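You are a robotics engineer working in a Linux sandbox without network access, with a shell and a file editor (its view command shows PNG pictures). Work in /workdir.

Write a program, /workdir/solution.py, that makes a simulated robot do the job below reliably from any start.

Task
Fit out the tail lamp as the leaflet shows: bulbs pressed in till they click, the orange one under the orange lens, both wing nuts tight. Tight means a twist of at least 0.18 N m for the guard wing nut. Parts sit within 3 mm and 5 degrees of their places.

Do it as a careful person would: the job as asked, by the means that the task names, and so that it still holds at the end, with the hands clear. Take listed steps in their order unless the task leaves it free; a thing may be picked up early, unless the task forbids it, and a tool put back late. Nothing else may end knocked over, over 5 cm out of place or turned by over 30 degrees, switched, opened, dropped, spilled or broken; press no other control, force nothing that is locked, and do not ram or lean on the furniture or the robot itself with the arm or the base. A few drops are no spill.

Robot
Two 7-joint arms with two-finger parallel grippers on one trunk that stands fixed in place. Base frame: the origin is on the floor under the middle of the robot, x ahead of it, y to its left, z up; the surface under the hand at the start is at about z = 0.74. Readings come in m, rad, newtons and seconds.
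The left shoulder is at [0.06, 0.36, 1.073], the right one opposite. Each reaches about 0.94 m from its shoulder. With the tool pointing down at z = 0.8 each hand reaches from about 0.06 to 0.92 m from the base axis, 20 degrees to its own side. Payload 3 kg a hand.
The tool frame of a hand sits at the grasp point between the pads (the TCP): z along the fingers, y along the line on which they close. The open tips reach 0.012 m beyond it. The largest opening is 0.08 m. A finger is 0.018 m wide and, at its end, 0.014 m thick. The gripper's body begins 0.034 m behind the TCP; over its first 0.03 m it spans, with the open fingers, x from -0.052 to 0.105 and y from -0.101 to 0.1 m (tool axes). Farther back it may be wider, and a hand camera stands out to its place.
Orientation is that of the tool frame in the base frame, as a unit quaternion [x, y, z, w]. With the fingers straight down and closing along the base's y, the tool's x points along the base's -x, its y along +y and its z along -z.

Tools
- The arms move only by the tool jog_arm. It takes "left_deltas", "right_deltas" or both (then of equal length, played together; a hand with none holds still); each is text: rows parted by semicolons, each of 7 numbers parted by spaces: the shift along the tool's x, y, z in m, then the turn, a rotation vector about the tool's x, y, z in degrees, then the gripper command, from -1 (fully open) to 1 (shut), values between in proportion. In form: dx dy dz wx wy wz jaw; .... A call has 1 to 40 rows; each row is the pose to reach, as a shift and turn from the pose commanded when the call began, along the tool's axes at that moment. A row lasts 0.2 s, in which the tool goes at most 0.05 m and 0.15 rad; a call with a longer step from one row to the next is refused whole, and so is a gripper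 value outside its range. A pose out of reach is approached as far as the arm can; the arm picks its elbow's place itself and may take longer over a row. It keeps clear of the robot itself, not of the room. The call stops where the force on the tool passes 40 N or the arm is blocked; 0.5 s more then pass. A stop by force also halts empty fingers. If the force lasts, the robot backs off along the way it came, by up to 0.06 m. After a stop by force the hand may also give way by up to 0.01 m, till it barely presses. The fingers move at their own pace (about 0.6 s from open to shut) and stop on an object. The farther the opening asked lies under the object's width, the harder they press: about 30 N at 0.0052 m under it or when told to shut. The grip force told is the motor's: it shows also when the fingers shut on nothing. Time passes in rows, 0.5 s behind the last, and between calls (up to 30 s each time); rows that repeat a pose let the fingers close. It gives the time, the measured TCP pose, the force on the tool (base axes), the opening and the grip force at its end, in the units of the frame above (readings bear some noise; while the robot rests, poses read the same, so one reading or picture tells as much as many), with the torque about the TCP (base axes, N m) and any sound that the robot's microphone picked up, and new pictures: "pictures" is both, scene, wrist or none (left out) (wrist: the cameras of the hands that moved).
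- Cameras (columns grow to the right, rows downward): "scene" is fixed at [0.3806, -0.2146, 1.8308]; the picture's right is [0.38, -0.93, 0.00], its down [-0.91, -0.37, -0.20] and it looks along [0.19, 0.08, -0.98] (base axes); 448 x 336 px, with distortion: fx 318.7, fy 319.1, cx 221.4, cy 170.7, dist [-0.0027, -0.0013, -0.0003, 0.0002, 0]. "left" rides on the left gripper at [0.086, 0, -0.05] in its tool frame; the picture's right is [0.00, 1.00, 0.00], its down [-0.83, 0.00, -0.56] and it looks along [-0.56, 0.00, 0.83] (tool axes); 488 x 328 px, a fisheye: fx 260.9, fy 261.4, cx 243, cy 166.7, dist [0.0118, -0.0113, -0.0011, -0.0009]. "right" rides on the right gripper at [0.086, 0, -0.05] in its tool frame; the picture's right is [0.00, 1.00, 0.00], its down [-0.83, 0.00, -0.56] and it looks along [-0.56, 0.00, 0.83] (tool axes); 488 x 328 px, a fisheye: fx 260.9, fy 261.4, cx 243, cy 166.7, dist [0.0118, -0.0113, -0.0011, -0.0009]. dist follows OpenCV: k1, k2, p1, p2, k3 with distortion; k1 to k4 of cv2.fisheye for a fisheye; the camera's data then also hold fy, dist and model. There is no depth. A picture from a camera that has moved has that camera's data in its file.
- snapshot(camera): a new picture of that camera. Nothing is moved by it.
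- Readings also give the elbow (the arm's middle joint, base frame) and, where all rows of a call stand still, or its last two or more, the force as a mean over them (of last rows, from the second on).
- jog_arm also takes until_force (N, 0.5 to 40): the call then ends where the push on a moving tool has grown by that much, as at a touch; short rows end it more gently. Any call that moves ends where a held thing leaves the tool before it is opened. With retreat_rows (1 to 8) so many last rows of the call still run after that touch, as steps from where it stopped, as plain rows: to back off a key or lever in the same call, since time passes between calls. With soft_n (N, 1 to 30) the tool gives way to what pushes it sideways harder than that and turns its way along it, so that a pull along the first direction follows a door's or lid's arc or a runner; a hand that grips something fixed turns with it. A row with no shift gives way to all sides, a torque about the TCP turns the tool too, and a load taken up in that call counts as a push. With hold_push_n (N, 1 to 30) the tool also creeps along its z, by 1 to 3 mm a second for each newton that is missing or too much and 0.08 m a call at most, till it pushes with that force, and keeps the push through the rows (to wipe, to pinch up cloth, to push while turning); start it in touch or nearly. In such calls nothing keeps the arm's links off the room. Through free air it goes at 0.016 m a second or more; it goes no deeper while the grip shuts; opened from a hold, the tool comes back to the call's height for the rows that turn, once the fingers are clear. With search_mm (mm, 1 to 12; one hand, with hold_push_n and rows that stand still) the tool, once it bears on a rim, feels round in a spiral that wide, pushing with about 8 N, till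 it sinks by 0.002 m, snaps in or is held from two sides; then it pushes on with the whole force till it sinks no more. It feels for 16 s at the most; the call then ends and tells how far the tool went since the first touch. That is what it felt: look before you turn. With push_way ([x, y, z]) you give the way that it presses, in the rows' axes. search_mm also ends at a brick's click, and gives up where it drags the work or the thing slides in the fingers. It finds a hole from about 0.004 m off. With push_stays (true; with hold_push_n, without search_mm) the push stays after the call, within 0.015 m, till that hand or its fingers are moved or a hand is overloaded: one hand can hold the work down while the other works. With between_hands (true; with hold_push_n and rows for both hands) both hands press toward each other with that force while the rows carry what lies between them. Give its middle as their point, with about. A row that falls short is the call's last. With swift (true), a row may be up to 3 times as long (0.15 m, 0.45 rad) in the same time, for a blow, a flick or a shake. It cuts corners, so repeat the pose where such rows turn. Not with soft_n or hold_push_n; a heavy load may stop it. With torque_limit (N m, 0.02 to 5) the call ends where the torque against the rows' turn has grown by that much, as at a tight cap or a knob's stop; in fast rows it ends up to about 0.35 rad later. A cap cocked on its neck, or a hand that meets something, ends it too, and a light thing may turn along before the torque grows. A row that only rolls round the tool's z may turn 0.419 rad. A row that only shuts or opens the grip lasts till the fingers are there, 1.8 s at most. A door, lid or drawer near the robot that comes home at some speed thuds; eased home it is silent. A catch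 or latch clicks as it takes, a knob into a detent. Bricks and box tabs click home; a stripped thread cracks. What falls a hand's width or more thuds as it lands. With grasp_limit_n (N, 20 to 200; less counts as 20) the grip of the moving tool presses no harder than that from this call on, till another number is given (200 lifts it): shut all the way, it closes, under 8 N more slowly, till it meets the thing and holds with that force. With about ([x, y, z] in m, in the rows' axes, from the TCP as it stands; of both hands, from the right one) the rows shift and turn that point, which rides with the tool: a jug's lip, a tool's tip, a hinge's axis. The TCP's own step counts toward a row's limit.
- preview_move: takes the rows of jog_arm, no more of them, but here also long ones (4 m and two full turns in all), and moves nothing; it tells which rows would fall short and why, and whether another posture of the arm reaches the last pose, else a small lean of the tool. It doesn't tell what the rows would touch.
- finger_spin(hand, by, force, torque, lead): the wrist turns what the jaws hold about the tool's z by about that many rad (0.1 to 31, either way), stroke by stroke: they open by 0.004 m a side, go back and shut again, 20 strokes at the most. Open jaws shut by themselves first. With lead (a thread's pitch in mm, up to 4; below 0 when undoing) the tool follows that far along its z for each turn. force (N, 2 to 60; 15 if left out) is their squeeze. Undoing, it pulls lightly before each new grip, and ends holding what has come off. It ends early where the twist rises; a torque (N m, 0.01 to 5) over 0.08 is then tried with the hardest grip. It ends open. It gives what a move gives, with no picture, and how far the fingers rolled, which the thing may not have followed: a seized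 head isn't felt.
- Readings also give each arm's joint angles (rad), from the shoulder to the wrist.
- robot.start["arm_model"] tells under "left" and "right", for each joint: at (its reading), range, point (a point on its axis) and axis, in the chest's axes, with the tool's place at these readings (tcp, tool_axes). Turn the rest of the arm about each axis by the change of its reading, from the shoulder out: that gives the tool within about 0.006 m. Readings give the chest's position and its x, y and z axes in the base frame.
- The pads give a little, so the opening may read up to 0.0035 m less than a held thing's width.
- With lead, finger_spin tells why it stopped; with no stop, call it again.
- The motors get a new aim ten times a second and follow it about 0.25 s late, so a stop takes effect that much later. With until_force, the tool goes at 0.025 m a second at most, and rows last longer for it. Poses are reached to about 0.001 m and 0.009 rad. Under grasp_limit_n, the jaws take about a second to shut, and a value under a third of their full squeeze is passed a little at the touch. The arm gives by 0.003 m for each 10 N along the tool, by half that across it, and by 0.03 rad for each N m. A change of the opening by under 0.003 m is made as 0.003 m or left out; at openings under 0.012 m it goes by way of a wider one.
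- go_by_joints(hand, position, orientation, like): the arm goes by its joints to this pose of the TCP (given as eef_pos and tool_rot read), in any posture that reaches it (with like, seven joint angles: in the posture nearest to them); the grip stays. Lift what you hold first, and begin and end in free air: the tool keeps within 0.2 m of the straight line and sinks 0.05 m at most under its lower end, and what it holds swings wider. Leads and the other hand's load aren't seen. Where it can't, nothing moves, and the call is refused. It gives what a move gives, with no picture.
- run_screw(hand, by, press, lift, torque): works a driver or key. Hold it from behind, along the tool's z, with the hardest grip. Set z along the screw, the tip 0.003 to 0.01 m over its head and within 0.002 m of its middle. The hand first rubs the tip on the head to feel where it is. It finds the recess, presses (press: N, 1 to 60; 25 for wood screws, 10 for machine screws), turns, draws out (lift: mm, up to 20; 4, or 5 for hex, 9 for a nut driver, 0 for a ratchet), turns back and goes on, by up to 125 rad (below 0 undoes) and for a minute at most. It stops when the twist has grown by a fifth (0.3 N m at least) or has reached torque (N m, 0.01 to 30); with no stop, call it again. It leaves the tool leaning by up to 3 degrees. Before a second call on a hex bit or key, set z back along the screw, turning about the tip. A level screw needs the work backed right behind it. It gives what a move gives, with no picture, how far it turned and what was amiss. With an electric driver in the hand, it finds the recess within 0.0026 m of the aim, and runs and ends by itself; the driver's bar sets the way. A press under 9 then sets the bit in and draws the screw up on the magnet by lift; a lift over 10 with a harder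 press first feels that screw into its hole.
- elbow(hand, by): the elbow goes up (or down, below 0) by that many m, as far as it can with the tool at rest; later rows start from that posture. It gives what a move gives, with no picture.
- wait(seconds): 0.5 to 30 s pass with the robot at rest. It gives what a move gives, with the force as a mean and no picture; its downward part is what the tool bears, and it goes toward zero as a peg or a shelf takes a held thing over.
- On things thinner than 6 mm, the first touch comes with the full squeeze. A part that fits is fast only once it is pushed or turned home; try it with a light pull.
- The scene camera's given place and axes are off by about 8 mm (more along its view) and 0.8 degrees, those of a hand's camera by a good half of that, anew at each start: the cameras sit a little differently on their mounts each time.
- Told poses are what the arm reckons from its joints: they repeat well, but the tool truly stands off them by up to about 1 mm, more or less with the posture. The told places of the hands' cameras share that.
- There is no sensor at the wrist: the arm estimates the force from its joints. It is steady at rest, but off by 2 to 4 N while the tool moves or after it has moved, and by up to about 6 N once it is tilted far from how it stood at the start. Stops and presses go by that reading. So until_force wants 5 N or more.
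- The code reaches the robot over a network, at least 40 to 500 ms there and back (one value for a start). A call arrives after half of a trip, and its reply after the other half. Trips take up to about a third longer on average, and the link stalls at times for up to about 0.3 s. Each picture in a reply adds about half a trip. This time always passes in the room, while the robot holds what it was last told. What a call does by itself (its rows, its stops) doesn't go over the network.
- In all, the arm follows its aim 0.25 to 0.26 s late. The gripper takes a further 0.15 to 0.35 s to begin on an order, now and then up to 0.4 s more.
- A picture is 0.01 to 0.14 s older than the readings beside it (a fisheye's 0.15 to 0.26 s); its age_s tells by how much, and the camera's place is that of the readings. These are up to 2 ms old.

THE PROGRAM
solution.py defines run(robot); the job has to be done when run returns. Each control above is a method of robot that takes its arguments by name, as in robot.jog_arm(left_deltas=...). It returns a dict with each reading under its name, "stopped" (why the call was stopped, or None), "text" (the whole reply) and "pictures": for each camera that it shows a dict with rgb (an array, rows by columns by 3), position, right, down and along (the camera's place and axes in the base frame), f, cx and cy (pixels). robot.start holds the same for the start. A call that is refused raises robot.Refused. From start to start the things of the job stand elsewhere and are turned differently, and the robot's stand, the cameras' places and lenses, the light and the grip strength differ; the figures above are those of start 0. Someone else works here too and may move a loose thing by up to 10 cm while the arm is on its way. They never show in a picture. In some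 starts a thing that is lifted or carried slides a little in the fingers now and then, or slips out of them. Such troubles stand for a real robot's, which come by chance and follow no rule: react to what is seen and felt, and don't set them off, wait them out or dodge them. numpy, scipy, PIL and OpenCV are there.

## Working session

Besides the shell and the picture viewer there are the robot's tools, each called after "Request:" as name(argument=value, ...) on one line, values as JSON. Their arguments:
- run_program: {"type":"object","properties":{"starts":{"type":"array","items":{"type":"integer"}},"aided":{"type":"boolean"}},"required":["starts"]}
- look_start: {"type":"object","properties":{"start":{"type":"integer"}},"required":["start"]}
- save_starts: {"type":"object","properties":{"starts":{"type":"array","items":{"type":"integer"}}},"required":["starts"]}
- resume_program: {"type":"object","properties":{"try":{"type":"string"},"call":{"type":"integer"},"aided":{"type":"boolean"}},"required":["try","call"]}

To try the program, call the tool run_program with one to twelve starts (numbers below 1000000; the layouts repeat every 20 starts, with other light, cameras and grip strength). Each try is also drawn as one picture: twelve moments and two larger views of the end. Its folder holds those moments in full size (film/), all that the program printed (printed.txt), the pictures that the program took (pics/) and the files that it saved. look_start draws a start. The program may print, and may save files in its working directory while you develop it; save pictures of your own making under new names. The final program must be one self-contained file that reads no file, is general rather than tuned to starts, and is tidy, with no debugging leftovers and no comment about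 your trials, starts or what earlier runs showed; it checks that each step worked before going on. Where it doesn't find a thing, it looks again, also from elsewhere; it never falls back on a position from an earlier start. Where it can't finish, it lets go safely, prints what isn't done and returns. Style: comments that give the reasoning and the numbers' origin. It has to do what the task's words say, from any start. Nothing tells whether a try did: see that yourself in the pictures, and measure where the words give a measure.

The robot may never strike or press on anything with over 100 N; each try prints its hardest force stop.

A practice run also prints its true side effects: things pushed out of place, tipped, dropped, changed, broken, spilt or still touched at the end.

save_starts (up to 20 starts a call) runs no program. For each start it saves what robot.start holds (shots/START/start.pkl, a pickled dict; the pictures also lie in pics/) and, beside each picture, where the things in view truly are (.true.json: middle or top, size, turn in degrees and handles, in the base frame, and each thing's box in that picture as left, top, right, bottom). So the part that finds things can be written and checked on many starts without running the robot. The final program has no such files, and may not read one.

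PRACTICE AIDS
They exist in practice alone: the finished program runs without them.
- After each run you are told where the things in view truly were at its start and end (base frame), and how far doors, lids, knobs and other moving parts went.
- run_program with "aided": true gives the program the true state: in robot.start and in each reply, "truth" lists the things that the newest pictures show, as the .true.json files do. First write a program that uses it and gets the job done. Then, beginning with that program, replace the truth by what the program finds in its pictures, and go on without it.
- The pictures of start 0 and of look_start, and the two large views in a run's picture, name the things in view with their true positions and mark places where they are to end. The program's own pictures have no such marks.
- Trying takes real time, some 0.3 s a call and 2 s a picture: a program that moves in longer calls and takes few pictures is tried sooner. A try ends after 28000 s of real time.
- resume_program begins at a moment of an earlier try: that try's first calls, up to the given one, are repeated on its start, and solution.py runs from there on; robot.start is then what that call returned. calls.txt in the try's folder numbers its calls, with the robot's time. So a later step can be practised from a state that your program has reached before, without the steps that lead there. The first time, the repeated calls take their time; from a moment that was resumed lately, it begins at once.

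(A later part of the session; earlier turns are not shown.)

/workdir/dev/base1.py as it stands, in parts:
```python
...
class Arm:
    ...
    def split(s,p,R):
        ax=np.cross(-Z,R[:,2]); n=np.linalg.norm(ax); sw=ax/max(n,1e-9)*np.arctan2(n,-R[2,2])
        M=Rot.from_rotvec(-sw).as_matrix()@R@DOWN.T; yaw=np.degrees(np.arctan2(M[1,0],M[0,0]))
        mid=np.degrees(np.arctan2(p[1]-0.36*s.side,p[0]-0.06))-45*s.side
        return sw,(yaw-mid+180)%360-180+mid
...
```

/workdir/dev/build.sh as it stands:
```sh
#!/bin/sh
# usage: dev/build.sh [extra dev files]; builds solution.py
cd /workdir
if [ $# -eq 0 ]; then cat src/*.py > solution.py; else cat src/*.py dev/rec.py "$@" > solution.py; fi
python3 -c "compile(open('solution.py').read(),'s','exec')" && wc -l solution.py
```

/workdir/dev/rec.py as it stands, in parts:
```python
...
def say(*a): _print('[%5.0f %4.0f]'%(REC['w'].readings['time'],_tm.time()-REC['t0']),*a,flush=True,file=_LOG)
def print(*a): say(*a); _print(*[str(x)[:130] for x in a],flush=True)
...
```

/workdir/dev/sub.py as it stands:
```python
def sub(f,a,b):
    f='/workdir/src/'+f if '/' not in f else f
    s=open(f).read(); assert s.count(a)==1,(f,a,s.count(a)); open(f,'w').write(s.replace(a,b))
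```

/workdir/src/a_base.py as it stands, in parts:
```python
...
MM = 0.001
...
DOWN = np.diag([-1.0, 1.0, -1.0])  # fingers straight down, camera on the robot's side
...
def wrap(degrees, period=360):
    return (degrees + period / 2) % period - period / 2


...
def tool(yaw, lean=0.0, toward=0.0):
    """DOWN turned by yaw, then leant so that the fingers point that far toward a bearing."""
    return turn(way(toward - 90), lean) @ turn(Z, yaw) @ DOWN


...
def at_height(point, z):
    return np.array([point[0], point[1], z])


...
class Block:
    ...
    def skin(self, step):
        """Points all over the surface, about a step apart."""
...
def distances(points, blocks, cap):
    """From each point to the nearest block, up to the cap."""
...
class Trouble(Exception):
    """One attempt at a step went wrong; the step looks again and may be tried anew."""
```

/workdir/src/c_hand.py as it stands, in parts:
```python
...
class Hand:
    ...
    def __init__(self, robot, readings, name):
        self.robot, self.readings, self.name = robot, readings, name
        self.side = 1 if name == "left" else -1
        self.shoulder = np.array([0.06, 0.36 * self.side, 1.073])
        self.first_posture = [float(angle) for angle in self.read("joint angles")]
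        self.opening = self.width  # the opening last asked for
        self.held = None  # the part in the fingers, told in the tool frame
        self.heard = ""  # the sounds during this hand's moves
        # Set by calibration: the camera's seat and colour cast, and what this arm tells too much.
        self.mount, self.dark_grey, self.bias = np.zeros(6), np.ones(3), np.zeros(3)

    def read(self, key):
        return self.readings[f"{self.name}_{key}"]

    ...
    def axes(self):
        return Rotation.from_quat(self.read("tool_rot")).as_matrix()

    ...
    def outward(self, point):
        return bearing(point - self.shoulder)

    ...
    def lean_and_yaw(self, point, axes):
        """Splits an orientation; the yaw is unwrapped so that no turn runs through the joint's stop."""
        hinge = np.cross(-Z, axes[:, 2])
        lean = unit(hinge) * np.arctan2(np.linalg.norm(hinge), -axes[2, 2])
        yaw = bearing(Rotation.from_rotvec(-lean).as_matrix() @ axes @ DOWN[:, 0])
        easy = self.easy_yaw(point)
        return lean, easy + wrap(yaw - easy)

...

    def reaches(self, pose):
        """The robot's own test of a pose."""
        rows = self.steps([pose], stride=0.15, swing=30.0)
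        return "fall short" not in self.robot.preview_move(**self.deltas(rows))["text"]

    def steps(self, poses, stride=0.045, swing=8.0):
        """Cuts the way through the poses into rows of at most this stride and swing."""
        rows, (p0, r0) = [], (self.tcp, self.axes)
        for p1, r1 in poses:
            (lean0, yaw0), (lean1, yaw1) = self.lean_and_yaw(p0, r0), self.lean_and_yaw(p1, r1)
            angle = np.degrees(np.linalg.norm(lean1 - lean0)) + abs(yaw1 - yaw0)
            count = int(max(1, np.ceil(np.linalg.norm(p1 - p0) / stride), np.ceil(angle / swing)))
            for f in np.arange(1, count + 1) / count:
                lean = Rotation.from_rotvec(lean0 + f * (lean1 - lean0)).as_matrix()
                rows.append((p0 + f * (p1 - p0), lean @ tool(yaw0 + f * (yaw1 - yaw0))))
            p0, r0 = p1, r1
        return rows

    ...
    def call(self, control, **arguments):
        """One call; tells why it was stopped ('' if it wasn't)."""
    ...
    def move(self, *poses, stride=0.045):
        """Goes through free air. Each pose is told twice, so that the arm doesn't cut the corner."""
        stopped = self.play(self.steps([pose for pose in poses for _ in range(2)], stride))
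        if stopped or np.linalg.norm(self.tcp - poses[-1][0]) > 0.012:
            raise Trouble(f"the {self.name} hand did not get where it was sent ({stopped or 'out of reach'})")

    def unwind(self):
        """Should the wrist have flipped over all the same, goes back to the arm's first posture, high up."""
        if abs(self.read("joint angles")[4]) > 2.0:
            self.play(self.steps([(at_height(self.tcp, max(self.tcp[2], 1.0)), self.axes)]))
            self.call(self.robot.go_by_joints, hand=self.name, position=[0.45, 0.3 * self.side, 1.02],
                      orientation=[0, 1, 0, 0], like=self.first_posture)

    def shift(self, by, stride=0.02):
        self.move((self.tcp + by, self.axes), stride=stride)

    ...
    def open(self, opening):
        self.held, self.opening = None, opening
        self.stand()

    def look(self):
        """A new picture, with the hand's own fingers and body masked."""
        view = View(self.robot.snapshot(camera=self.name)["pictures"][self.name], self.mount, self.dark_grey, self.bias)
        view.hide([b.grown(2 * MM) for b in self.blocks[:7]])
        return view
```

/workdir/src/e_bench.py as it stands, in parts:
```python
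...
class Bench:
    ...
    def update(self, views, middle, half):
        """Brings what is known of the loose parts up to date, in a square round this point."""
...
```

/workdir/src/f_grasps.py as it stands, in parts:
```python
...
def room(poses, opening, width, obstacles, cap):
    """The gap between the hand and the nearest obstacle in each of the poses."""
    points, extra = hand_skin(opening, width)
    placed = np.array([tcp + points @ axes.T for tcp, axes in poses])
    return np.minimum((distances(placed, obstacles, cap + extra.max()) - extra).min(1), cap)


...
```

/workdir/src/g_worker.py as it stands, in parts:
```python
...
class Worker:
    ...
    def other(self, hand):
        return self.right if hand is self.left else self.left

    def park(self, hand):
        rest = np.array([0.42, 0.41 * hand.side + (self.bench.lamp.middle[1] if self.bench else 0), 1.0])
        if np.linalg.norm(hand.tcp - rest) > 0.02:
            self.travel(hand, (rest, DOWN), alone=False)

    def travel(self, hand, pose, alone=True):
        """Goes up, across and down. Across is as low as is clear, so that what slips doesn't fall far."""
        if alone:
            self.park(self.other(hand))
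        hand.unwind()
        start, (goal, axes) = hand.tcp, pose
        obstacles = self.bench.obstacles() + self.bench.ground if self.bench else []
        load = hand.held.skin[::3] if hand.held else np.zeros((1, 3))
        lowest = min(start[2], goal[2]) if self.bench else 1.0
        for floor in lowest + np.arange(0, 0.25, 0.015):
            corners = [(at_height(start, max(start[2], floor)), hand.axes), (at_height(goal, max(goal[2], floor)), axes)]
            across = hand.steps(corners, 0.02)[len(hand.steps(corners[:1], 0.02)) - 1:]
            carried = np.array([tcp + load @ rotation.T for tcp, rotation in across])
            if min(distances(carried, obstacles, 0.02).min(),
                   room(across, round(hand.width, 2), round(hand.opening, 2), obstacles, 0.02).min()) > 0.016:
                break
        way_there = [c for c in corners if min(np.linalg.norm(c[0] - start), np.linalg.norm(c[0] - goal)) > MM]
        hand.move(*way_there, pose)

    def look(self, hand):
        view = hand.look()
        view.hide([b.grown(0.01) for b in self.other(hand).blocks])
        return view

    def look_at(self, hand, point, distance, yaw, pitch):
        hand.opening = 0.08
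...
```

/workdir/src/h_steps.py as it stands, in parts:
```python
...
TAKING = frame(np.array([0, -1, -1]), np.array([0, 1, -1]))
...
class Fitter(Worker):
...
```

```bash
cd /workdir && sed -n '/GAVE UP orange/,$p' runs/022_start4/log.txt | cut -c1-190 | grep -v "elbow y" | head -150
```

```text
[  361  630] GAVE UP orange bulb
[  361  630] RECOVER call 205
[  362  631]   lay_down right clear bulb lean 45 call 206
[  368  639]     lowered right over 0.2 xy err [-0.7  0.3] at [ 0.3736 -0.0286  0.773 ]
[  388  660] survey missing [('orange bulb', 1), ('clear bulb', 1)] call 226
[  388  660] == set_in bowl call 226
[  401  670]   inspect right ['bowl at [ 0.7539 -0.3798  0.763 ] tilt 0 m0.72 | err [-0.1 -0.8  0. ] true tilt 0 yaw -44.0']
[  401  671]   pick right bowl call 232 tcp [ 0.7539 -0.3798  0.778 ] lean 0 open 70 w 57 cost 0.0 feel 0
[  411  680]     shut right 0.0571 24.0 z 0.7785 F [-1.3, -1.2, 0.1]
[  416  687]     hold moved [ 0.4 -0.1 -0.3] 0.8 deg bowl at [0.5541 0.0456 0.8295] tilt 1 m0.88 | err [-0.9 -1.4  0.5] true tilt 0 yaw -35.0
[  420  691]     lowered right over 0.3 xy err [-0.4  0. ] at [0.5529 0.046  0.8042]
[  422  700]     confirm off [ 0.9 -0.   0.1] bowl at [0.5535 0.0455 0.7731] tilt 1 m0.45 | err [ 0.5 -1.5  0.1] true tilt 0 yaw -35.0
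[  422  700] == set_in bowl call 246
[  429  706]   inspect right ['bowl at [ 0.4616 -0.3453  0.751 ] tilt 0 m0.72 | err [-0.4 -0.3  0. ] true tilt 0 yaw -36.0']
[  429  707]   pick right bowl call 251 tcp [ 0.4616 -0.3453  0.766 ] lean 0 open 70 w 57 cost 0.0 feel 0
[  438  713]     shut right 0.0564 22.6 z 0.7660 F [-1.3, -2.7, -0.4]
[  442  719]     hold moved [ 0.9 -0.5 -0.4] 0.7 deg bowl at [ 0.5522 -0.0392  0.8311] tilt 1 m0.87 | err [-0.8 -1.2  0.1] true tilt 1 yaw -34.0
[  446  727]     lowered right over 0.8 xy err [0.  0.4] at [ 0.5534 -0.0372  0.8036]
[  449  744]     confirm off [ 0.2 -0.2 -0.1] bowl at [ 0.5529 -0.0387  0.7729] tilt 3 m0.47 | err [-0.1 -0.7 -0.1] true tilt 0 yaw -36.0
[  449  744] == set_in bowl call 264
[  456  750]   inspect right ['bowl at [ 0.6367 -0.466   0.763 ] tilt 0 m0.82 | err [-0.3 -0.   0. ] true tilt 0 yaw 18.0']
[  456  751]   pick right bowl call 269 tcp [ 0.6367 -0.466   0.778 ] lean 0 open 70 w 57 cost 0.0 feel 0
[  464  759]     shut right 0.0564 24.0 z 0.7780 F [0.8, 0.4, -0.4]
[  468  766]     hold moved [ 1.6 -0.3 -0.4] 0.8 deg bowl at [ 0.5515 -0.1233  0.8289] tilt 1 m0.74 | err [-1.5 -1.3 -0.1] true tilt 1 yaw 27.0
[  474  775]     lowered right over 1.0 xy err [0.4 0.2] at [ 0.5535 -0.1214  0.8036]
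[  476  787]     confirm off [ 0.6 -0.2  0.4] bowl at [ 0.5534 -0.1227  0.7734] tilt 0 m0.51 | err [ 0.4 -0.7  0.4] true tilt 0 yaw 24.0
[  476  787] == set_in bowl call 283
[  482  793]   inspect right ['bowl at [ 0.5836 -0.3351  0.763 ] tilt 0 m0.84 | err [-0.4 -0.1  0. ] true tilt 0 yaw 155.0']
[  482  794]   pick right bowl call 288 tcp [ 0.5836 -0.3351  0.778 ] lean 0 open 70 w 57 cost 0.0 feel 0
[  491  801]     shut right 0.0571 24.0 z 0.7780 F [-1.8, -1.3, 1.1]
[  495  806]     hold moved [ 0.6  0.2 -0.2] 1.1 deg bowl at [ 0.553  -0.2073  0.8297] tilt 1 m0.69 | err [-0.  -1.3 -0.3] true tilt 0 yaw 154.0
[  495  806] Trouble: the hand has no room to set the bowl in.
[  495  806] RECOVER call 295
[  496  808]   lay_down right bowl lean 0 call 296
[  507  821]     lowered right over -0.2 xy err [-0.2  0.6] at [0.3228 0.0795 0.7664]
[  528  841] survey missing [('orange bulb', 1), ('clear bulb', 1)] call 320
[  528  841] == set_in bowl call 320
[  536  848]   inspect left ['bowl at [0.3226 0.0788 0.751 ] tilt 0 m0.85 | err [ 0.6 -1.2  0. ] true tilt 0 yaw -146.0']
[  536  849]   pick left bowl call 325 tcp [0.3226 0.0788 0.766 ] lean 0 open 70 w 57 cost 0.0 feel 0
[  543  854]     shut left 0.0564 25.2 z 0.7663 F [-0.4, -2.0, 0.6]
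[  547  861]     hold moved [ 0.2  0.9 -1.8] 0.5 deg bowl at [ 0.5538 -0.2052  0.8328] tilt 1 m0.91 | err [ 0.8 -1.2  1.8] true tilt 1 yaw -148.0
[  547  861] Trouble: the hand has no room to set the bowl in.
[  547  861] RECOVER call 332
[  549  863]   lay_down left bowl lean 0 call 333
[  556  873]     lowered left over 4.3 xy err [ 1.  -0.8] at [ 0.3719 -0.2012  0.7649]
[  580  896] survey missing [('orange bulb', 1), ('clear bulb', 1)] call 354
[  580  896] == set_in bowl call 354
[  589  902]   inspect right ['bowl at [ 0.3724 -0.2003  0.751 ] tilt 0 m0.68 | err [-0.6 -1.3  0. ] true tilt 0 yaw -148.0']
[  589  903]   pick right bowl call 359 tcp [ 0.3724 -0.2003  0.766 ] lean 0 open 70 w 57 cost 0.0 feel 0
[  596  909]     shut right 0.0571 23.5 z 0.7660 F [-0.5, -1.6, 1.4]
[  600  913]     hold moved [ 0.8  0.1 -0.4] 1.5 deg bowl at [ 0.5526 -0.2077  0.8291] tilt 2 m0.51 | err [-0.4 -1.7  0.1] true tilt 1 yaw -144.0
[  600  914] Trouble: the hand has no room to set the bowl in.
[  600  914] GAVE UP bowl
[  600  914] RECOVER call 367
[  601  915]   lay_down right bowl lean 0 call 368
[  610  927]     lowered right over 0.3 xy err [0.1 0. ] at [0.3227 0.0798 0.7663]
[  629  945] survey missing [('orange bulb', 1), ('clear bulb', 1)] call 390
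[  629  945] == set_in orange lens call 390
[  637  953]   inspect left ['white lens at [ 0.6667 -0.0304  0.7675] tilt 0 m0.77 | err [ 1.7 -0.4  0.5] true tilt 0 yaw -90.0']
[  637  955]   pick left white lens call 395 tcp [ 0.6667 -0.0304  0.778 ] lean 0 open 70 w 56 cost 0.0 feel 0
[  644  962]     shut left 0.0558 24.2 z 0.7780 F [0.5, -1.2, 1.3]
[  648  968]     hold moved [-0.6  0.8 -0.5] 1.7 deg white lens at [ 0.5533 -0.2073  0.8415] tilt 2 m0.90 | err [ 0.3 -1.3  0.5] true tilt 0 yaw -90.0
[  655  980]     lowered left over 1.1 xy err [ 0.3 -0.1] at [ 0.552  -0.2061  0.811 ]
[  657  988]     confirm off [0.9 1.5 2.8] white lens at [ 0.5537 -0.205   0.8038] tilt 3 m0.81 | err [ 0.7 -0.   2.8] true tilt 0 yaw -90.0
[  657  988] == set_in orange lens call 410
[  664  995]   inspect left ['red lens at [0.6648 0.0981 0.7675] tilt 0 m0.83 | err [ 0.8 -0.9  0.5] true tilt 0 yaw 71.0']
[  664  996]   pick left red lens call 415 tcp [0.6648 0.0981 0.778 ] lean 0 open 70 w 56 cost 0.0 feel 0
[  675 1007]     shut left 0.0561 23.9 z 0.7781 F [0.7, -1.3, 1.5]
[  678 1013]     hold moved [ 0.6  0.7 -0.7] 3.6 deg red lens at [ 0.554  -0.0387  0.8426] tilt 3 m0.69 | err [-0.  -0.7  0.6] true tilt 0 yaw 61.0
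[  685 1025]     lowered left over 1.2 xy err [ 0.1 -0.5] at [ 0.5521 -0.039   0.8109]
[  688 1032]     confirm off [-0.1  1.5  3.7] red lens at [ 0.5526 -0.037   0.8047] tilt 3 m0.80 | err [-0.4  1.   3.7] true tilt 0 yaw 61.0
[  688 1032] == set_in orange lens call 433
[  698 1041]   inspect right ['red lens at [ 0.6649 -0.2304  0.7675] tilt 0 m0.83 | err [-0.1 -0.4  0.5] true tilt 0 yaw -90.0']
[  698 1042]   pick right red lens call 439 tcp [ 0.6649 -0.2304  0.778 ] lean 0 open 70 w 56 cost 0.0 feel 0
[  705 1050]     shut right 0.0564 24.2 z 0.7782 F [0.9, -2.2, 0.8]
[  709 1056]     hold moved [-0.5 -0.   1.1] 2.8 deg red lens at [ 0.5523 -0.1227  0.8404] tilt 3 m0.64 | err [-0.7 -0.7 -1.6] true tilt 0 yaw -89.0
[  712 1062]     lowered right over -0.7 xy err [0.3 0.8] at [ 0.5524 -0.1228  0.8128]
[  715 1069]     confirm off [-1.3 -1.3  2.7] red lens at [ 0.5515 -0.1237  0.8037] tilt 3 m0.65 | err [-1.5 -1.7  2.7] true tilt 0 yaw -89.0
[  715 1069] == set_in orange lens call 451
[  721 1076]   inspect right ['orange lens at [ 0.6459 -0.128   0.7675] tilt 0 m0.74 | err [-0.1 -1.   0.5] true tilt 0 yaw 90.0']
[  721 1077]   pick right orange lens call 456 tcp [ 0.6459 -0.128   0.778 ] lean 0 open 70 w 56 cost 0.0 feel 0
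[  729 1088]     shut right 0.0558 24.1 z 0.7779 F [0.1, -3.9, 0.3]
[  733 1096]     hold moved [-0.5 -0.2  2. ] 3.6 deg orange lens at [0.5528 0.046  0.8386] tilt 4 m0.51 | err [-0.2 -1.  -2.4] true tilt 0 yaw 117.0
[  737 1104]     lowered right over 0.2 xy err [-0.1  0.3] at [0.5521 0.045  0.8133]
[  740 1109]     confirm off [-0.1 -0.1  1.3] orange lens at [0.5525 0.0454 0.8023] tilt 2 m0.74 | err [-0.5 -0.6  1.3] true tilt 0 yaw 133.0
[  740 1109] == set_in guard call 469
[  744 1114]   inspect right ['guard at [ 0.7703 -0.0805  0.771 ] tilt 0 m0.79 | err [ 0.3 -0.5  0. ] true tilt 0 yaw -90.0']
[  744 1114]   pick right guard call 474 tcp [ 0.7703 -0.0805  0.791 ] lean 0 open 28 w 14 cost 0.0 feel 0
[  755 1127]     shut right 0.0139 31.5 z 0.7908 F [-1.6, -0.9, 1.0]
[  759 1136]     hold moved [ 0.3 -0.1 -1.2] 0.6 deg guard at [ 0.5528 -0.0801  0.8555] tilt 1 m0.83 | err [-0.2 -1.1  1.5] true tilt 1 yaw -90.0
[  765 1159]     lowered right over 1.3 xy err [ 0.8 -0.5] at [ 0.5526 -0.0798  0.8326]
[  767 1167]     confirm off [ 0.5 -0.2  1.8] guard at [ 0.5533 -0.0807  0.8158] tilt 0 m0.64 | err [ 0.3 -0.7  1.8] true tilt 0 yaw -90.0
[  767 1167] == start_nut  call 491
[  777 1175]   inspect left ['wing nut at [0.7563 0.18   0.7589] tilt 90 m0.79 | err [ 1.3 -0.  -0.1] true tilt 90 yaw 174.0']
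[  777 1175]   pick left wing nut call 497 tcp [0.7571 0.1859 0.765 ] lean 0 open 42 w 30 cost 1.0 feel 3
[  784 1196]     shut left 0.0296 22.9 z 0.7649 F [0.5, -0.6, -0.3]
[  785 1199]   lay_down left wing nut lean 52 call 502
[  796 1211]     lowered left over 0.4 xy err [ 0.6 -0.3] at [0.4235 0.2387 0.7599]
[  806 1221]   inspect left ['wing nut at [0.7274 0.3117 0.7589] tilt 90 m0.85 | err [ 0.4 -0.3  0.9] true tilt 90 yaw 103.0']
[  806 1225]   pick left wing nut call 518 tcp [0.7274 0.3117 0.7646] lean 0 open 42 w 30 cost 1.0 feel 3
[  815 1250]     shut left 0.0126 22.1 z 0.7653 F [-2.2, 10.7, 2.8]
[  815 1250] Trouble: the grip on the wing nut reads 12.6 mm.
[  815 1250] RECOVER call 522
[  837 1289] survey missing [('orange bulb', 1), ('clear bulb', 1)] call 539
[  837 1289] == start_nut  call 539
[  847 1299]   inspect left ['wing nut at [0.4171 0.2543 0.7472] tilt 126 m0.71 | err [ 0.1 -0.7  1.2] true tilt 120 yaw -134.0']
[  847 1301]   pick left wing nut call 545 tcp [0.4181 0.2533 0.753 ] lean 0 open 30 w 20 cost 4.0 feel 3
[  861 1313]     shut left 0.0173 23.4 z 0.7527 F [1.1, -1.1, 0.7]
[  862 1314]   lay_down left wing nut lean 0 call 551
[  872 1326]     lowered left over -0.4 xy err [-0.4 -0. ] at [0.4239 0.2398 0.7528]
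[  881 1334]   inspect left ['wing nut at [0.422  0.2394 0.7462] tilt 116 m0.80 | err [-0.  -0.6  0.2] true tilt 120 yaw -76.0']
[  881 1336]   pick left wing nut call 565 tcp [0.4231 0.2397 0.753 ] lean 0 open 30 w 20 cost 4.1 feel 3
[  895 1348]     shut left 0.0173 25.2 z 0.7530 F [-0.9, -1.0, -0.8]
[  896 1350]   lay_down left wing nut lean 0 call 571
[  901 1356]     lowered left over -0.1 xy err [-0.5 -0.2] at [0.4238 0.2394 0.753 ]
[  909 1365]   inspect left ['wing nut at [0.4215 0.2385 0.7462] tilt 116 m0.80 | err [-0.5 -1.5  0.2] true tilt 120 yaw -76.0']
[  909 1367]   pick left wing nut call 582 tcp [0.4225 0.2388 0.753 ] lean 0 open 30 w 20 cost 4.1 feel 3
[  922 1376]     shut left 0.0173 25.7 z 0.7525 F [-0.1, -0.7, 0.7]
[  923 1378]   lay_down left wing nut lean 0 call 587
[  927 1383]     lowered left over 0.1 xy err [-0.3 -0.1] at [0.4235 0.24   0.7525]
[  935 1391]   inspect left ['wing nut at [0.4216 0.2392 0.7462] tilt 116 m0.75 | err [-0.4 -0.8  0.2] true tilt 120 yaw -76.0']
[  935 1393]   pick left wing nut call 597 tcp [0.4226 0.2395 0.753 ] lean 0 open 30 w 20 cost 4.1 feel 3
[  950 1405]     shut left 0.0173 22.4 z 0.7529 F [1.1, -0.2, 1.8]
[  951 1406]   lay_down left wing nut lean 0 call 603
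[  956 1413]     lowered left over -0.2 xy err [ 0.7 -0.3] at [0.4235 0.2397 0.7529]
[  964 1422]   inspect left ['wing nut at [0.4224 0.2391 0.7462] tilt 115 m0.81 | err [ 0.4 -0.9  0.2] true tilt 120 yaw -75.0']
[  964 1424]   pick left wing nut call 614 tcp [0.4235 0.2394 0.753 ] lean 0 open 30 w 20 cost 4.0 feel 3
[  981 1436]     shut left 0.0173 22.7 z 0.7526 F [1.6, -1.8, 1.2]
[  982 1437]   lay_down left wing nut lean 0 call 622
[  987 1444]     lowered left over -0.2 xy err [-0.   0.6] at [0.4237 0.2395 0.7526]
[  995 1452]   inspect left ['wing nut at [0.4219 0.2395 0.7462] tilt 116 m0.79 | err [-0.1 -1.5  0.2] true tilt 120 yaw -75.0']
[  995 1454]   pick left wing nut call 633 tcp [0.423  0.2398 0.753 ] lean 0 open 30 w 20 cost 4.1 feel 3
[ 1004 1461]     shut left 0.0143 22.6 z 0.7525 F [1.9, -1.3, 0.0]
[ 1005 1462]   lay_down left wing nut lean 0 call 638
[ 1010 1469]     lowered left over 0.1 xy err [-0.3  0.5] at [0.4237 0.2393 0.7525]
[ 1019 1477]   inspect left ['wing nut at [0.4188 0.2434 0.7462] tilt 121 m0.83 | err [-0.2 -1.6  0.2] true tilt 120 yaw -50.0']
[ 1019 1479]   pick left wing nut call 649 tcp [0.4194 0.244  0.753 ] lean 0 open 31 w 20 cost 4.5 feel 3
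[ 1027 1485]     shut left 0.0146 23.2 z 0.7528 F [-1.6, -2.0, 0.5]
[ 1028 1487]   lay_down left wing nut lean 0 call 654
[ 1035 1496]     lowered left over -0.1 xy err [-0.1  0.1] at [0.4234 0.2396 0.7528]
[ 1043 1505]   inspect left ['wing nut at [0.4264 0.232  0.7469] tilt 90 m0.86 | err [ 0.4 -1.  -0.1] true tilt 90 yaw -94.0']
[ 1043 1505]   pick left wing nut call 666 tcp [0.4204 0.2323 0.753 ] lean 0 open 42 w 30 cost 1.0 feel 3
[ 1050 1511]     shut left 0.0292 22.4 z 0.7526 F [0.5, -1.5, 0.6]
[ 1050 1511]    stopped: stopped in row 2 (left hand): the held thing left the tool; the commanded pose is now the measured one call 671
[ 1051 1511] Trouble: the wing nut slipped out of the left hand.
[ 1051 1511] RECOVER call 671
[ 1072 1532] survey missing [('orange bulb', 1), ('clear bulb', 1)] call 688
[ 1072 1532] == start_nut  call 688
[ 1083 1542]   inspect left ['wing nut at [0.4187 0.2329 0.7463] tilt 122 m0.77 | err [-0.3 -1.1  0.3] true tilt 120 yaw -79.0']
[ 1083 1544]   pick left wing nut call 694 tcp [0.4196 0.2331 0.753 ] lean 0 open 31 w 20 cost 4.5 feel 3
```

```bash
cd /workdir && cat > dev/e4.py <<'E'
@guarded
def run(robot):
    w=Fitter(robot); R=w.right
    def go(p,axes,like=None):
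        t=w.readings['time']
        like=like or [np.radians(R.outward(p)),0.3,0,2.0,0,0.7,float(np.radians(wrap(R.outward(p)-R.lean_and_yaw(p,axes)[1]*0)*0))]
        try:
            out=robot.go_by_joints(hand='right',position=[float(x) for x in p],orientation=Rotation.from_matrix(axes).as_quat().tolist(),like=[float(x) for x in like])
        except robot.Refused as e: say('REFUSED',p,str(e)); return
        w.readings.clear(); w.readings.update(out)
        say('%.1fs'%(out['time']-t),p,'err',np.round((R.tcp-p)*1000,1),'%.2f'%np.degrees(Rotation.from_matrix(R.axes.T@axes).magnitude()),'j',np.degrees(R.read('joint angles')).round(),'like',np.degrees(like).round(),out['stopped'],[l[:300] for l in out['text'].split('\n') if l.split(':')[0] not in out and l.strip()])
    say(np.degrees(R.read('joint angles')).round())
    go(R.tcp,R.axes)
    go(np.array([0.42,-0.44,1.0]),DOWN)
    go(np.array([0.493,-0.11,1.06]),TAKING)
    go(np.array([0.6,0.1,0.9]),tool(140))
    go(np.array([0.6,-0.4,0.9]),tool(-90))
    go(np.array([0.6,-0.4,0.9]),tool(-170))
    go(np.array([0.45,-0.35,0.9]),tool(0))
    go(np.array([0.45,-0.35,0.8]),tool(10))
    go(np.array([0.45,-0.34,0.8]),tool(10))
    go(np.array([0.40,-0.2,0.85]),tool(0,48,180))
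    go(np.array([0.40,-0.2,0.85]),tool(-60,48,120))
    go(np.array([0.85,-0.1,0.88]),tool(20,30,20))
    go(np.array([0.95,-0.1,0.88]),tool(20,0,20))
    go(np.array([0.57,0.17,1.0]),DOWN)
    go(np.array([0.57,-0.1,0.9]),DOWN)
    go(np.array([0.45,-0.1,0.73]),DOWN) if 0 else 0
E
dev/build.sh dev/e4.py
```

```text
1674 solution.py
```

Request:
resume_program(try="runs/022_start0", call=93)

```text
start 0: the program ran to its end; ended at 202 s after 15 calls; force stops 0; side effects: none; picture: runs/023_start0/film.png
truly, at the start (base frame, m): lamp guard middle [0.82, -0.03, 0.771], turned -90.0 degrees; reflector bowl middle [0.64, -0.378, 0.763], turned 157.0 degrees; orange lens middle [0.703, -0.076, 0.767], turned -7.0 degrees; reflector bowl middle [0.543, -0.421, 0.761], turned -39.0 degrees; red lens middle [0.703, 0.155, 0.767], turned 168.0 degrees; reflector bowl middle [0.759, -0.262, 0.763], turned 90.0 degrees; red lens middle [0.715, -0.18, 0.767], turned -90.0 degrees; reflector bowl middle [0.764, -0.407, 0.763], turned 115.0 degrees; white lens middle [0.715, 0.02, 0.767], turned -90.0 degrees; orange bulb middle [0.624, 0.402, 0.75], turned 88.0 degrees; clear bulb middle [0.496, 0.086, 0.75], turned -85.0 degrees; clear bulb middle [0.557, 0.239, 0.762], turned -154.0 degrees; clear bulb middle [0.519, 0.232, 0.75], turned 114.0 degrees; guard wing nut middle [0.686, 0.269, 0.759], turned 113.0 degrees; guard wing nut middle [0.732, 0.249, 0.759], turned 8.0 degrees; tail lamp housing middle [0.599, -0.024, 0.782], turned -90.0 degrees
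truly, at the end (base frame, m): lamp guard middle [0.82, -0.03, 0.771], turned -90.0 degrees; reflector bowl middle [0.64, -0.378, 0.763], turned 157.0 degrees; orange lens middle [0.703, -0.076, 0.767], turned -7.0 degrees; reflector bowl middle [0.543, -0.421, 0.761], turned -39.0 degrees; red lens middle [0.703, 0.155, 0.767], turned 168.0 degrees; reflector bowl middle [0.759, -0.262, 0.763], turned 90.0 degrees; red lens middle [0.715, -0.18, 0.767], turned -90.0 degrees; reflector bowl middle [0.764, -0.407, 0.763], turned 115.0 degrees; white lens middle [0.715, 0.02, 0.767], turned -90.0 degrees; orange bulb middle [0.603, 0.096, 0.787], turned -90.0 degrees; clear bulb middle [0.496, 0.086, 0.75], turned -85.0 degrees; clear bulb middle [0.557, 0.239, 0.762], turned -154.0 degrees; clear bulb middle [0.519, 0.232, 0.75], turned 114.0 degrees; guard wing nut middle [0.686, 0.269, 0.759], turned 113.0 degrees; guard wing nut middle [0.732, 0.249, 0.759], turned 8.0 degrees; tail lamp housing middle [0.599, -0.024, 0.782], turned -90.0 degrees
```

```bash
cd /workdir && cat runs/023_start0/log.txt
```

```text
[  161    0] [ 54.  31. -67. 116.  25.  74. -26.]
[  164    2] 2.6s [ 0.5678 -0.4289  0.9477] err [ 0.3 -0.5  0.1] 0.11 j [ -1.  14.  -6. 117.  -1.  69.  -7.] like [ -8.  17.   0. 115.   0.  40.  -0.] None []
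[  166    3] 1.9s [ 0.42 -0.44  1.  ] err [-0.8 -0.3 -0.2] 0.26 j [-14. -26.   1. 157.   1.  50. -13.] like [-13.  17.   0. 115.   0.  40.  -0.] None []
[  170    5] 3.8s [ 0.493 -0.11   1.06 ] err [-0.1  0.2  0.3] 0.12 j [ 91. -33. -67. 144.  20.  33. -83.] like [ 30.  17.   0. 115.   0.  40.   0.] None []
[  174    8] 4.5s [0.6 0.1 0.9] err [ 0.   0.  -0.4] 0.21 j [ -2.  59.  60.  84. -53.  69. -74.] like [ 40.  17.   0. 115.   0.  40.   0.] None []
[  179   12] 4.5s [ 0.6 -0.4  0.9] err [ 0.2 -0.8  0.4] 0.26 j [ 50.  23. -54. 128.  29.  42.  66.] like [ -4.  17.   0. 115.   0.  40.  -0.] None []
[  184   15] 5.2s [ 0.6 -0.4  0.9] err [-44.2  89.4 -44.9] 62.95 j [-57.  56.  72. 116. -55.  83. -87.] like [ -4.  17.   0. 115.   0.  40.  -0.] stopped (right hand): the arm was blocked (forearm on something outside); the commanded pose is now the measured one []
[  187   18] 2.9s [ 0.45 -0.35  0.9 ] err [-0.2  0.5  0.2] 0.20 j [ -5.  -8.   7. 158.   2.  30.  -0.] like [  1.  17.   0. 115.   0.  40.   0.] None []
[  189   20] 2.0s [ 0.45 -0.35  0.8 ] err [0.3 0.2 0.6] 0.25 j [ 36.  14. -28. 156.  28.  14. -29.] like [  1.  17.   0. 115.   0.  40.   0.] None []
[  190   20] 0.9s [ 0.45 -0.34  0.8 ] err [ 0.  -0.2  0.1] 0.26 j [ 40.  14. -30. 155.  30.  14. -29.] like [  3.  17.   0. 115.   0.  40.   0.] None []
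[  192   22] 2.5s [ 0.4  -0.2   0.85] err [ 0.3 -0.4  0.1] 0.11 j [-11.  24.  29. 128.   4.  76.  18.] like [ 25.  17.   0. 115.   0.  40.   0.] None []
[  194   24] 1.9s [ 0.4  -0.2   0.85] err [ 0.  -0.1  0.3] 0.16 j [-20.  11.  28. 147.  49.  55.  28.] like [ 25.  17.   0. 115.   0.  40.   0.] None []
[  197   26] 2.9s [ 0.85 -0.1   0.88] err [-0.2  0.   0.3] 0.35 j [17. 53.  2. 76. -0. 21. -2.] like [ 18.  17.   0. 115.   0.  40.   0.] None []
[  197   26] REFUSED [ 0.95 -0.1   0.88] it found no way there; nothing moved
[  199   28] 2.3s [0.57 0.17 1.  ] err [0.  0.4 0.4] 0.26 j [ 60.  40. -19.  73.  13.  69.  40.] like [ 46.  17.   0. 115.   0.  40.   0.] None []
[  202   30] 2.2s [ 0.57 -0.1   0.9 ] err [ 0.2 -0.6  0.5] 0.16 j [ 47.  19. -20. 122.  10.  41.  20.] like [ 27.  17.   0. 115.   0.  40.   0.] None []
```

```bash
cd /workdir && cp -r src dev/src_v3 && python3 - <<'E'
exec(open('dev/sub.py').read())
s=open('src/c_hand.py').read()
a=s.index('    def reaches(self'); b=s.index('    def steps(self')
s=s[:a]+'''    def pose_at(self, joints):
        """The pose at these joint angles (rad), by the robot's own model of the arm."""
        model = self.model
        point, axes = model["tcp"], model["tool_axes"].T
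        spins = Rotation.from_rotvec(model["axis"] * (joints - model["at"])[:, None]).as_matrix()
        for pivot, spin in zip(model["point"][::-1], spins[::-1]):
            point, axes = pivot + spin @ (point - pivot), spin @ axes
        return self.chest + point - self.bias, axes

    def posture(self, pose):
        """The joint angles for this pose with the elbow straight up; None if there are none."""
        point, axes = pose

        def misses(joints):
            at, turned_to = self.pose_at(joints)
            return np.r_[at - point, 0.1 * (turned_to - axes).ravel(), 0.02 * joints[2]]

        outward, (low, high) = self.outward(point), self.model["range"].T
        guess = np.radians([outward, 20, 0, 115, 0, 45, outward - self.lean_and_yaw(point, axes)[1]])
        fit = least_squares(misses, np.clip(guess, low + 0.1, high - 0.1), bounds=(low + 0.05, high - 0.05), ftol=1e-4)
        return fit.x if np.abs(fit.fun[:-1]).max() < MM else None

    def swing_to(self, pose, joints):
        """Goes by the joints. Straight moves alone let the elbow drift, till it meets the wall or a joint its stop."""
        point, axes = pose
        stopped = self.call(self.robot.go_by_joints, hand=self.name, position=(point + self.bias).tolist(),
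                            orientation=Rotation.from_matrix(axes).as_quat().tolist(), like=joints.tolist())
        if stopped:
            raise Trouble(f"the {self.name} hand did not get where it was sent ({stopped})")

'''+s[b:]
a=s.index('    def unwind(self'); b=s.index('    def shift(self')
s=s[:a]+s[b:]
open('src/c_hand.py','w').write(s)
sub('c_hand.py','''        self.first_posture = [float(angle) for angle in self.read("joint angles")]
''','''        self.chest = np.array(readings["chest position"])
        self.model = {key: np.array(value) for key, value in readings["arm_model"][name].items()}
''')
sub('c_hand.py','self.shoulder = np.array([0.06, 0.36 * self.side, 1.073])\n        ','')
sub('c_hand.py','''        self.opening = self.width  # the opening last asked for
''','''        self.shoulder = self.chest + self.model["point"][0]
        self.opening = self.width  # the opening last asked for
''')
s=open('src/g_worker.py').read()
a=s.index('    def travel(self'); b=s.index('    def look(self')
s=s[:a]+'''    def travel(self, hand, pose, alone=True):
        """Goes up, across and down. Across is as low as is clear, so that what slips doesn't fall far."""
        if alone:
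            self.park(self.other(hand))
        start, (goal, axes) = hand.tcp, pose
        obstacles = self.bench.obstacles() + self.bench.ground if self.bench else []
        load = hand.held.skin[::3] if hand.held else np.zeros((1, 3))
        for floor in (min(start[2], goal[2]) if self.bench else 1.0) + np.arange(0, 0.25, 0.015):
            up, over = (at_height(start, max(start[2], floor)), hand.axes), (at_height(goal, max(goal[2], floor)), axes)
            joints = hand.posture(over)
            if joints is None:
                raise Trouble(f"the {hand.name} hand can't reach where it is needed")
            swing = [hand.pose_at(q) for q in np.linspace(hand.read("joint angles"), joints, 30)]
            across = [(tcp + (up[0] - start) * (1 - n / 29), rotation) for n, (tcp, rotation) in enumerate(swing)]
            carried = np.array([tcp + load @ rotation.T for tcp, rotation in across])
            if min(distances(carried, obstacles, 0.02).min(),
                   room(across, round(hand.width, 2), round(hand.opening, 2), obstacles, 0.02).min()) > 0.018:
                break
        if floor > start[2] + MM or (hand.opening > 0 and abs(hand.opening - hand.width) > 0.004):
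            hand.move(up)
        hand.swing_to(over, joints)
        if floor > goal[2] + MM:
            hand.move(pose)

'''+s[b:]
open('src/g_worker.py','w').write(s)
E
python3 - <<'E'
import pickle,glob,numpy as np
for f in sorted(glob.glob('/workdir/shots/*/start.pkl'))[:20]:
    s=pickle.load(open(f,'rb')); m=s['arm_model']
    print(s['chest position'],np.array(s['chest axes'])[0],m['left']['point'][0],m['left']['range'][6], m['left']['axis'][2])
print(s.keys())
E
```

```text
[-0.0, -0.0001, 1.0731] [1.e+00 4.e-04 0.e+00] [0.06, 0.36, 0.0] [-3.64774, 2.07694] [-0.0304, 0.0071, -0.9995]
[-0.0003, 0.0001, 1.0729] [1.e+00 4.e-04 0.e+00] [0.06, 0.36, 0.0] [-3.64774, 2.07694] [0.1697, -0.061, -0.9836]
[0.0001, 0.0, 1.0729] [1.e+00 4.e-04 0.e+00] [0.06, 0.36, 0.0] [-3.64774, 2.07694] [-0.0813, 0.0072, -0.9967]
[0.0, 0.0002, 1.0729] [1.e+00 4.e-04 0.e+00] [0.06, 0.36, 0.0] [-3.64774, 2.07694] [-0.1701, 0.033, -0.9849]
[-0.0, -0.0001, 1.0729] [1.e+00 4.e-04 0.e+00] [0.06, 0.36, 0.0] [-3.64774, 2.07694] [-0.1392, 0.0271, -0.9899]
[0.0002, -0.0001, 1.073] [1.e+00 4.e-04 0.e+00] [0.06, 0.36, 0.0] [-3.64774, 2.07694] [0.1328, -0.0027, -0.9911]
[0.0, 0.0, 1.073] [1.e+00 4.e-04 0.e+00] [0.06, 0.36, 0.0] [-3.64774, 2.07694] [-0.0077, 0.0028, -1.0]
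[0.0001, 0.0001, 1.0728] [1.e+00 4.e-04 0.e+00] [0.06, 0.36, 0.0] [-3.64774, 2.07694] [-0.1024, 0.0211, -0.9945]
[0.0001, 0.0, 1.0731] [1.e+00 4.e-04 0.e+00] [0.06, 0.36, 0.0] [-3.64774, 2.07694] [0.0881, -0.0173, -0.996]
[-0.0001, 0.0, 1.0731] [1.e+00 4.e-04 0.e+00] [0.06, 0.36, 0.0] [-3.64774, 2.07694] [0.0334, -0.0105, -0.9994]
[-0.0, -0.0, 1.0729] [1. 0. 0.] [0.06, 0.36, 0.0] [-3.64774, 2.07694] [-0.1732, 0.019, -0.9847]
[-0.0, 0.0, 1.0731] [1.e+00 4.e-04 0.e+00] [0.06, 0.36, 0.0] [-3.64774, 2.07694] [-0.2421, 0.0769, -0.9672]
[-0.0001, -0.0, 1.0731] [1.e+00 4.e-04 0.e+00] [0.06, 0.36, 0.0] [-3.64774, 2.07694] [0.1789, -0.0406, -0.983]
[0.0001, -0.0001, 1.0729] [1.e+00 4.e-04 0.e+00] [0.06, 0.36, 0.0] [-3.64774, 2.07694] [-0.1197, 0.01, -0.9928]
[-0.0, -0.0001, 1.0731] [1.e+00 4.e-04 0.e+00] [0.06, 0.36, 0.0] [-3.64774, 2.07694] [-0.1739, 0.035, -0.9841]
[-0.0, 0.0001, 1.073] [1.e+00 4.e-04 0.e+00] [0.06, 0.36, 0.0] [-3.64774, 2.07694] [0.3175, -0.0511, -0.9469]
[0.0, 0.0001, 1.0731] [1.e+00 4.e-04 0.e+00] [0.06, 0.36, 0.0] [-3.64774, 2.07694] [0.3327, -0.0496, -0.9417]
[-0.0, -0.0001, 1.0729] [1.e+00 4.e-04 0.e+00] [0.06, 0.36, 0.0] [-3.64774, 2.07694] [0.1825, -0.0007, -0.9832]
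[-0.0, 0.0001, 1.0729] [1.e+00 4.e-04 0.e+00] [0.06, 0.36, 0.0] [-3.64774, 2.07694] [0.1592, -0.0249, -0.9869]
[-0.0001, 0.0, 1.0729] [1.e+00 4.e-04 0.e+00] [0.06, 0.36, 0.0] [-3.64774, 2.07694] [0.2203, -0.0383, -0.9747]
dict_keys(['stopped', 'text', 'time', 'left_eef_pos', 'left_tool_rot', 'left_contact_force', 'left_wrist_torque', 'left_gripper_width', 'left_finger_force', 'left_joint angles', 'left_elbow', 'right_eef_pos', 'right_tool_rot', 'right_contact_force', 'right_wrist_torque', 'right_gripper_width', 'right_finger_force', 'right_joint angles', 'right_elbow', 'chest position', 'chest axes', 'pictures', 'arm_model'])
```

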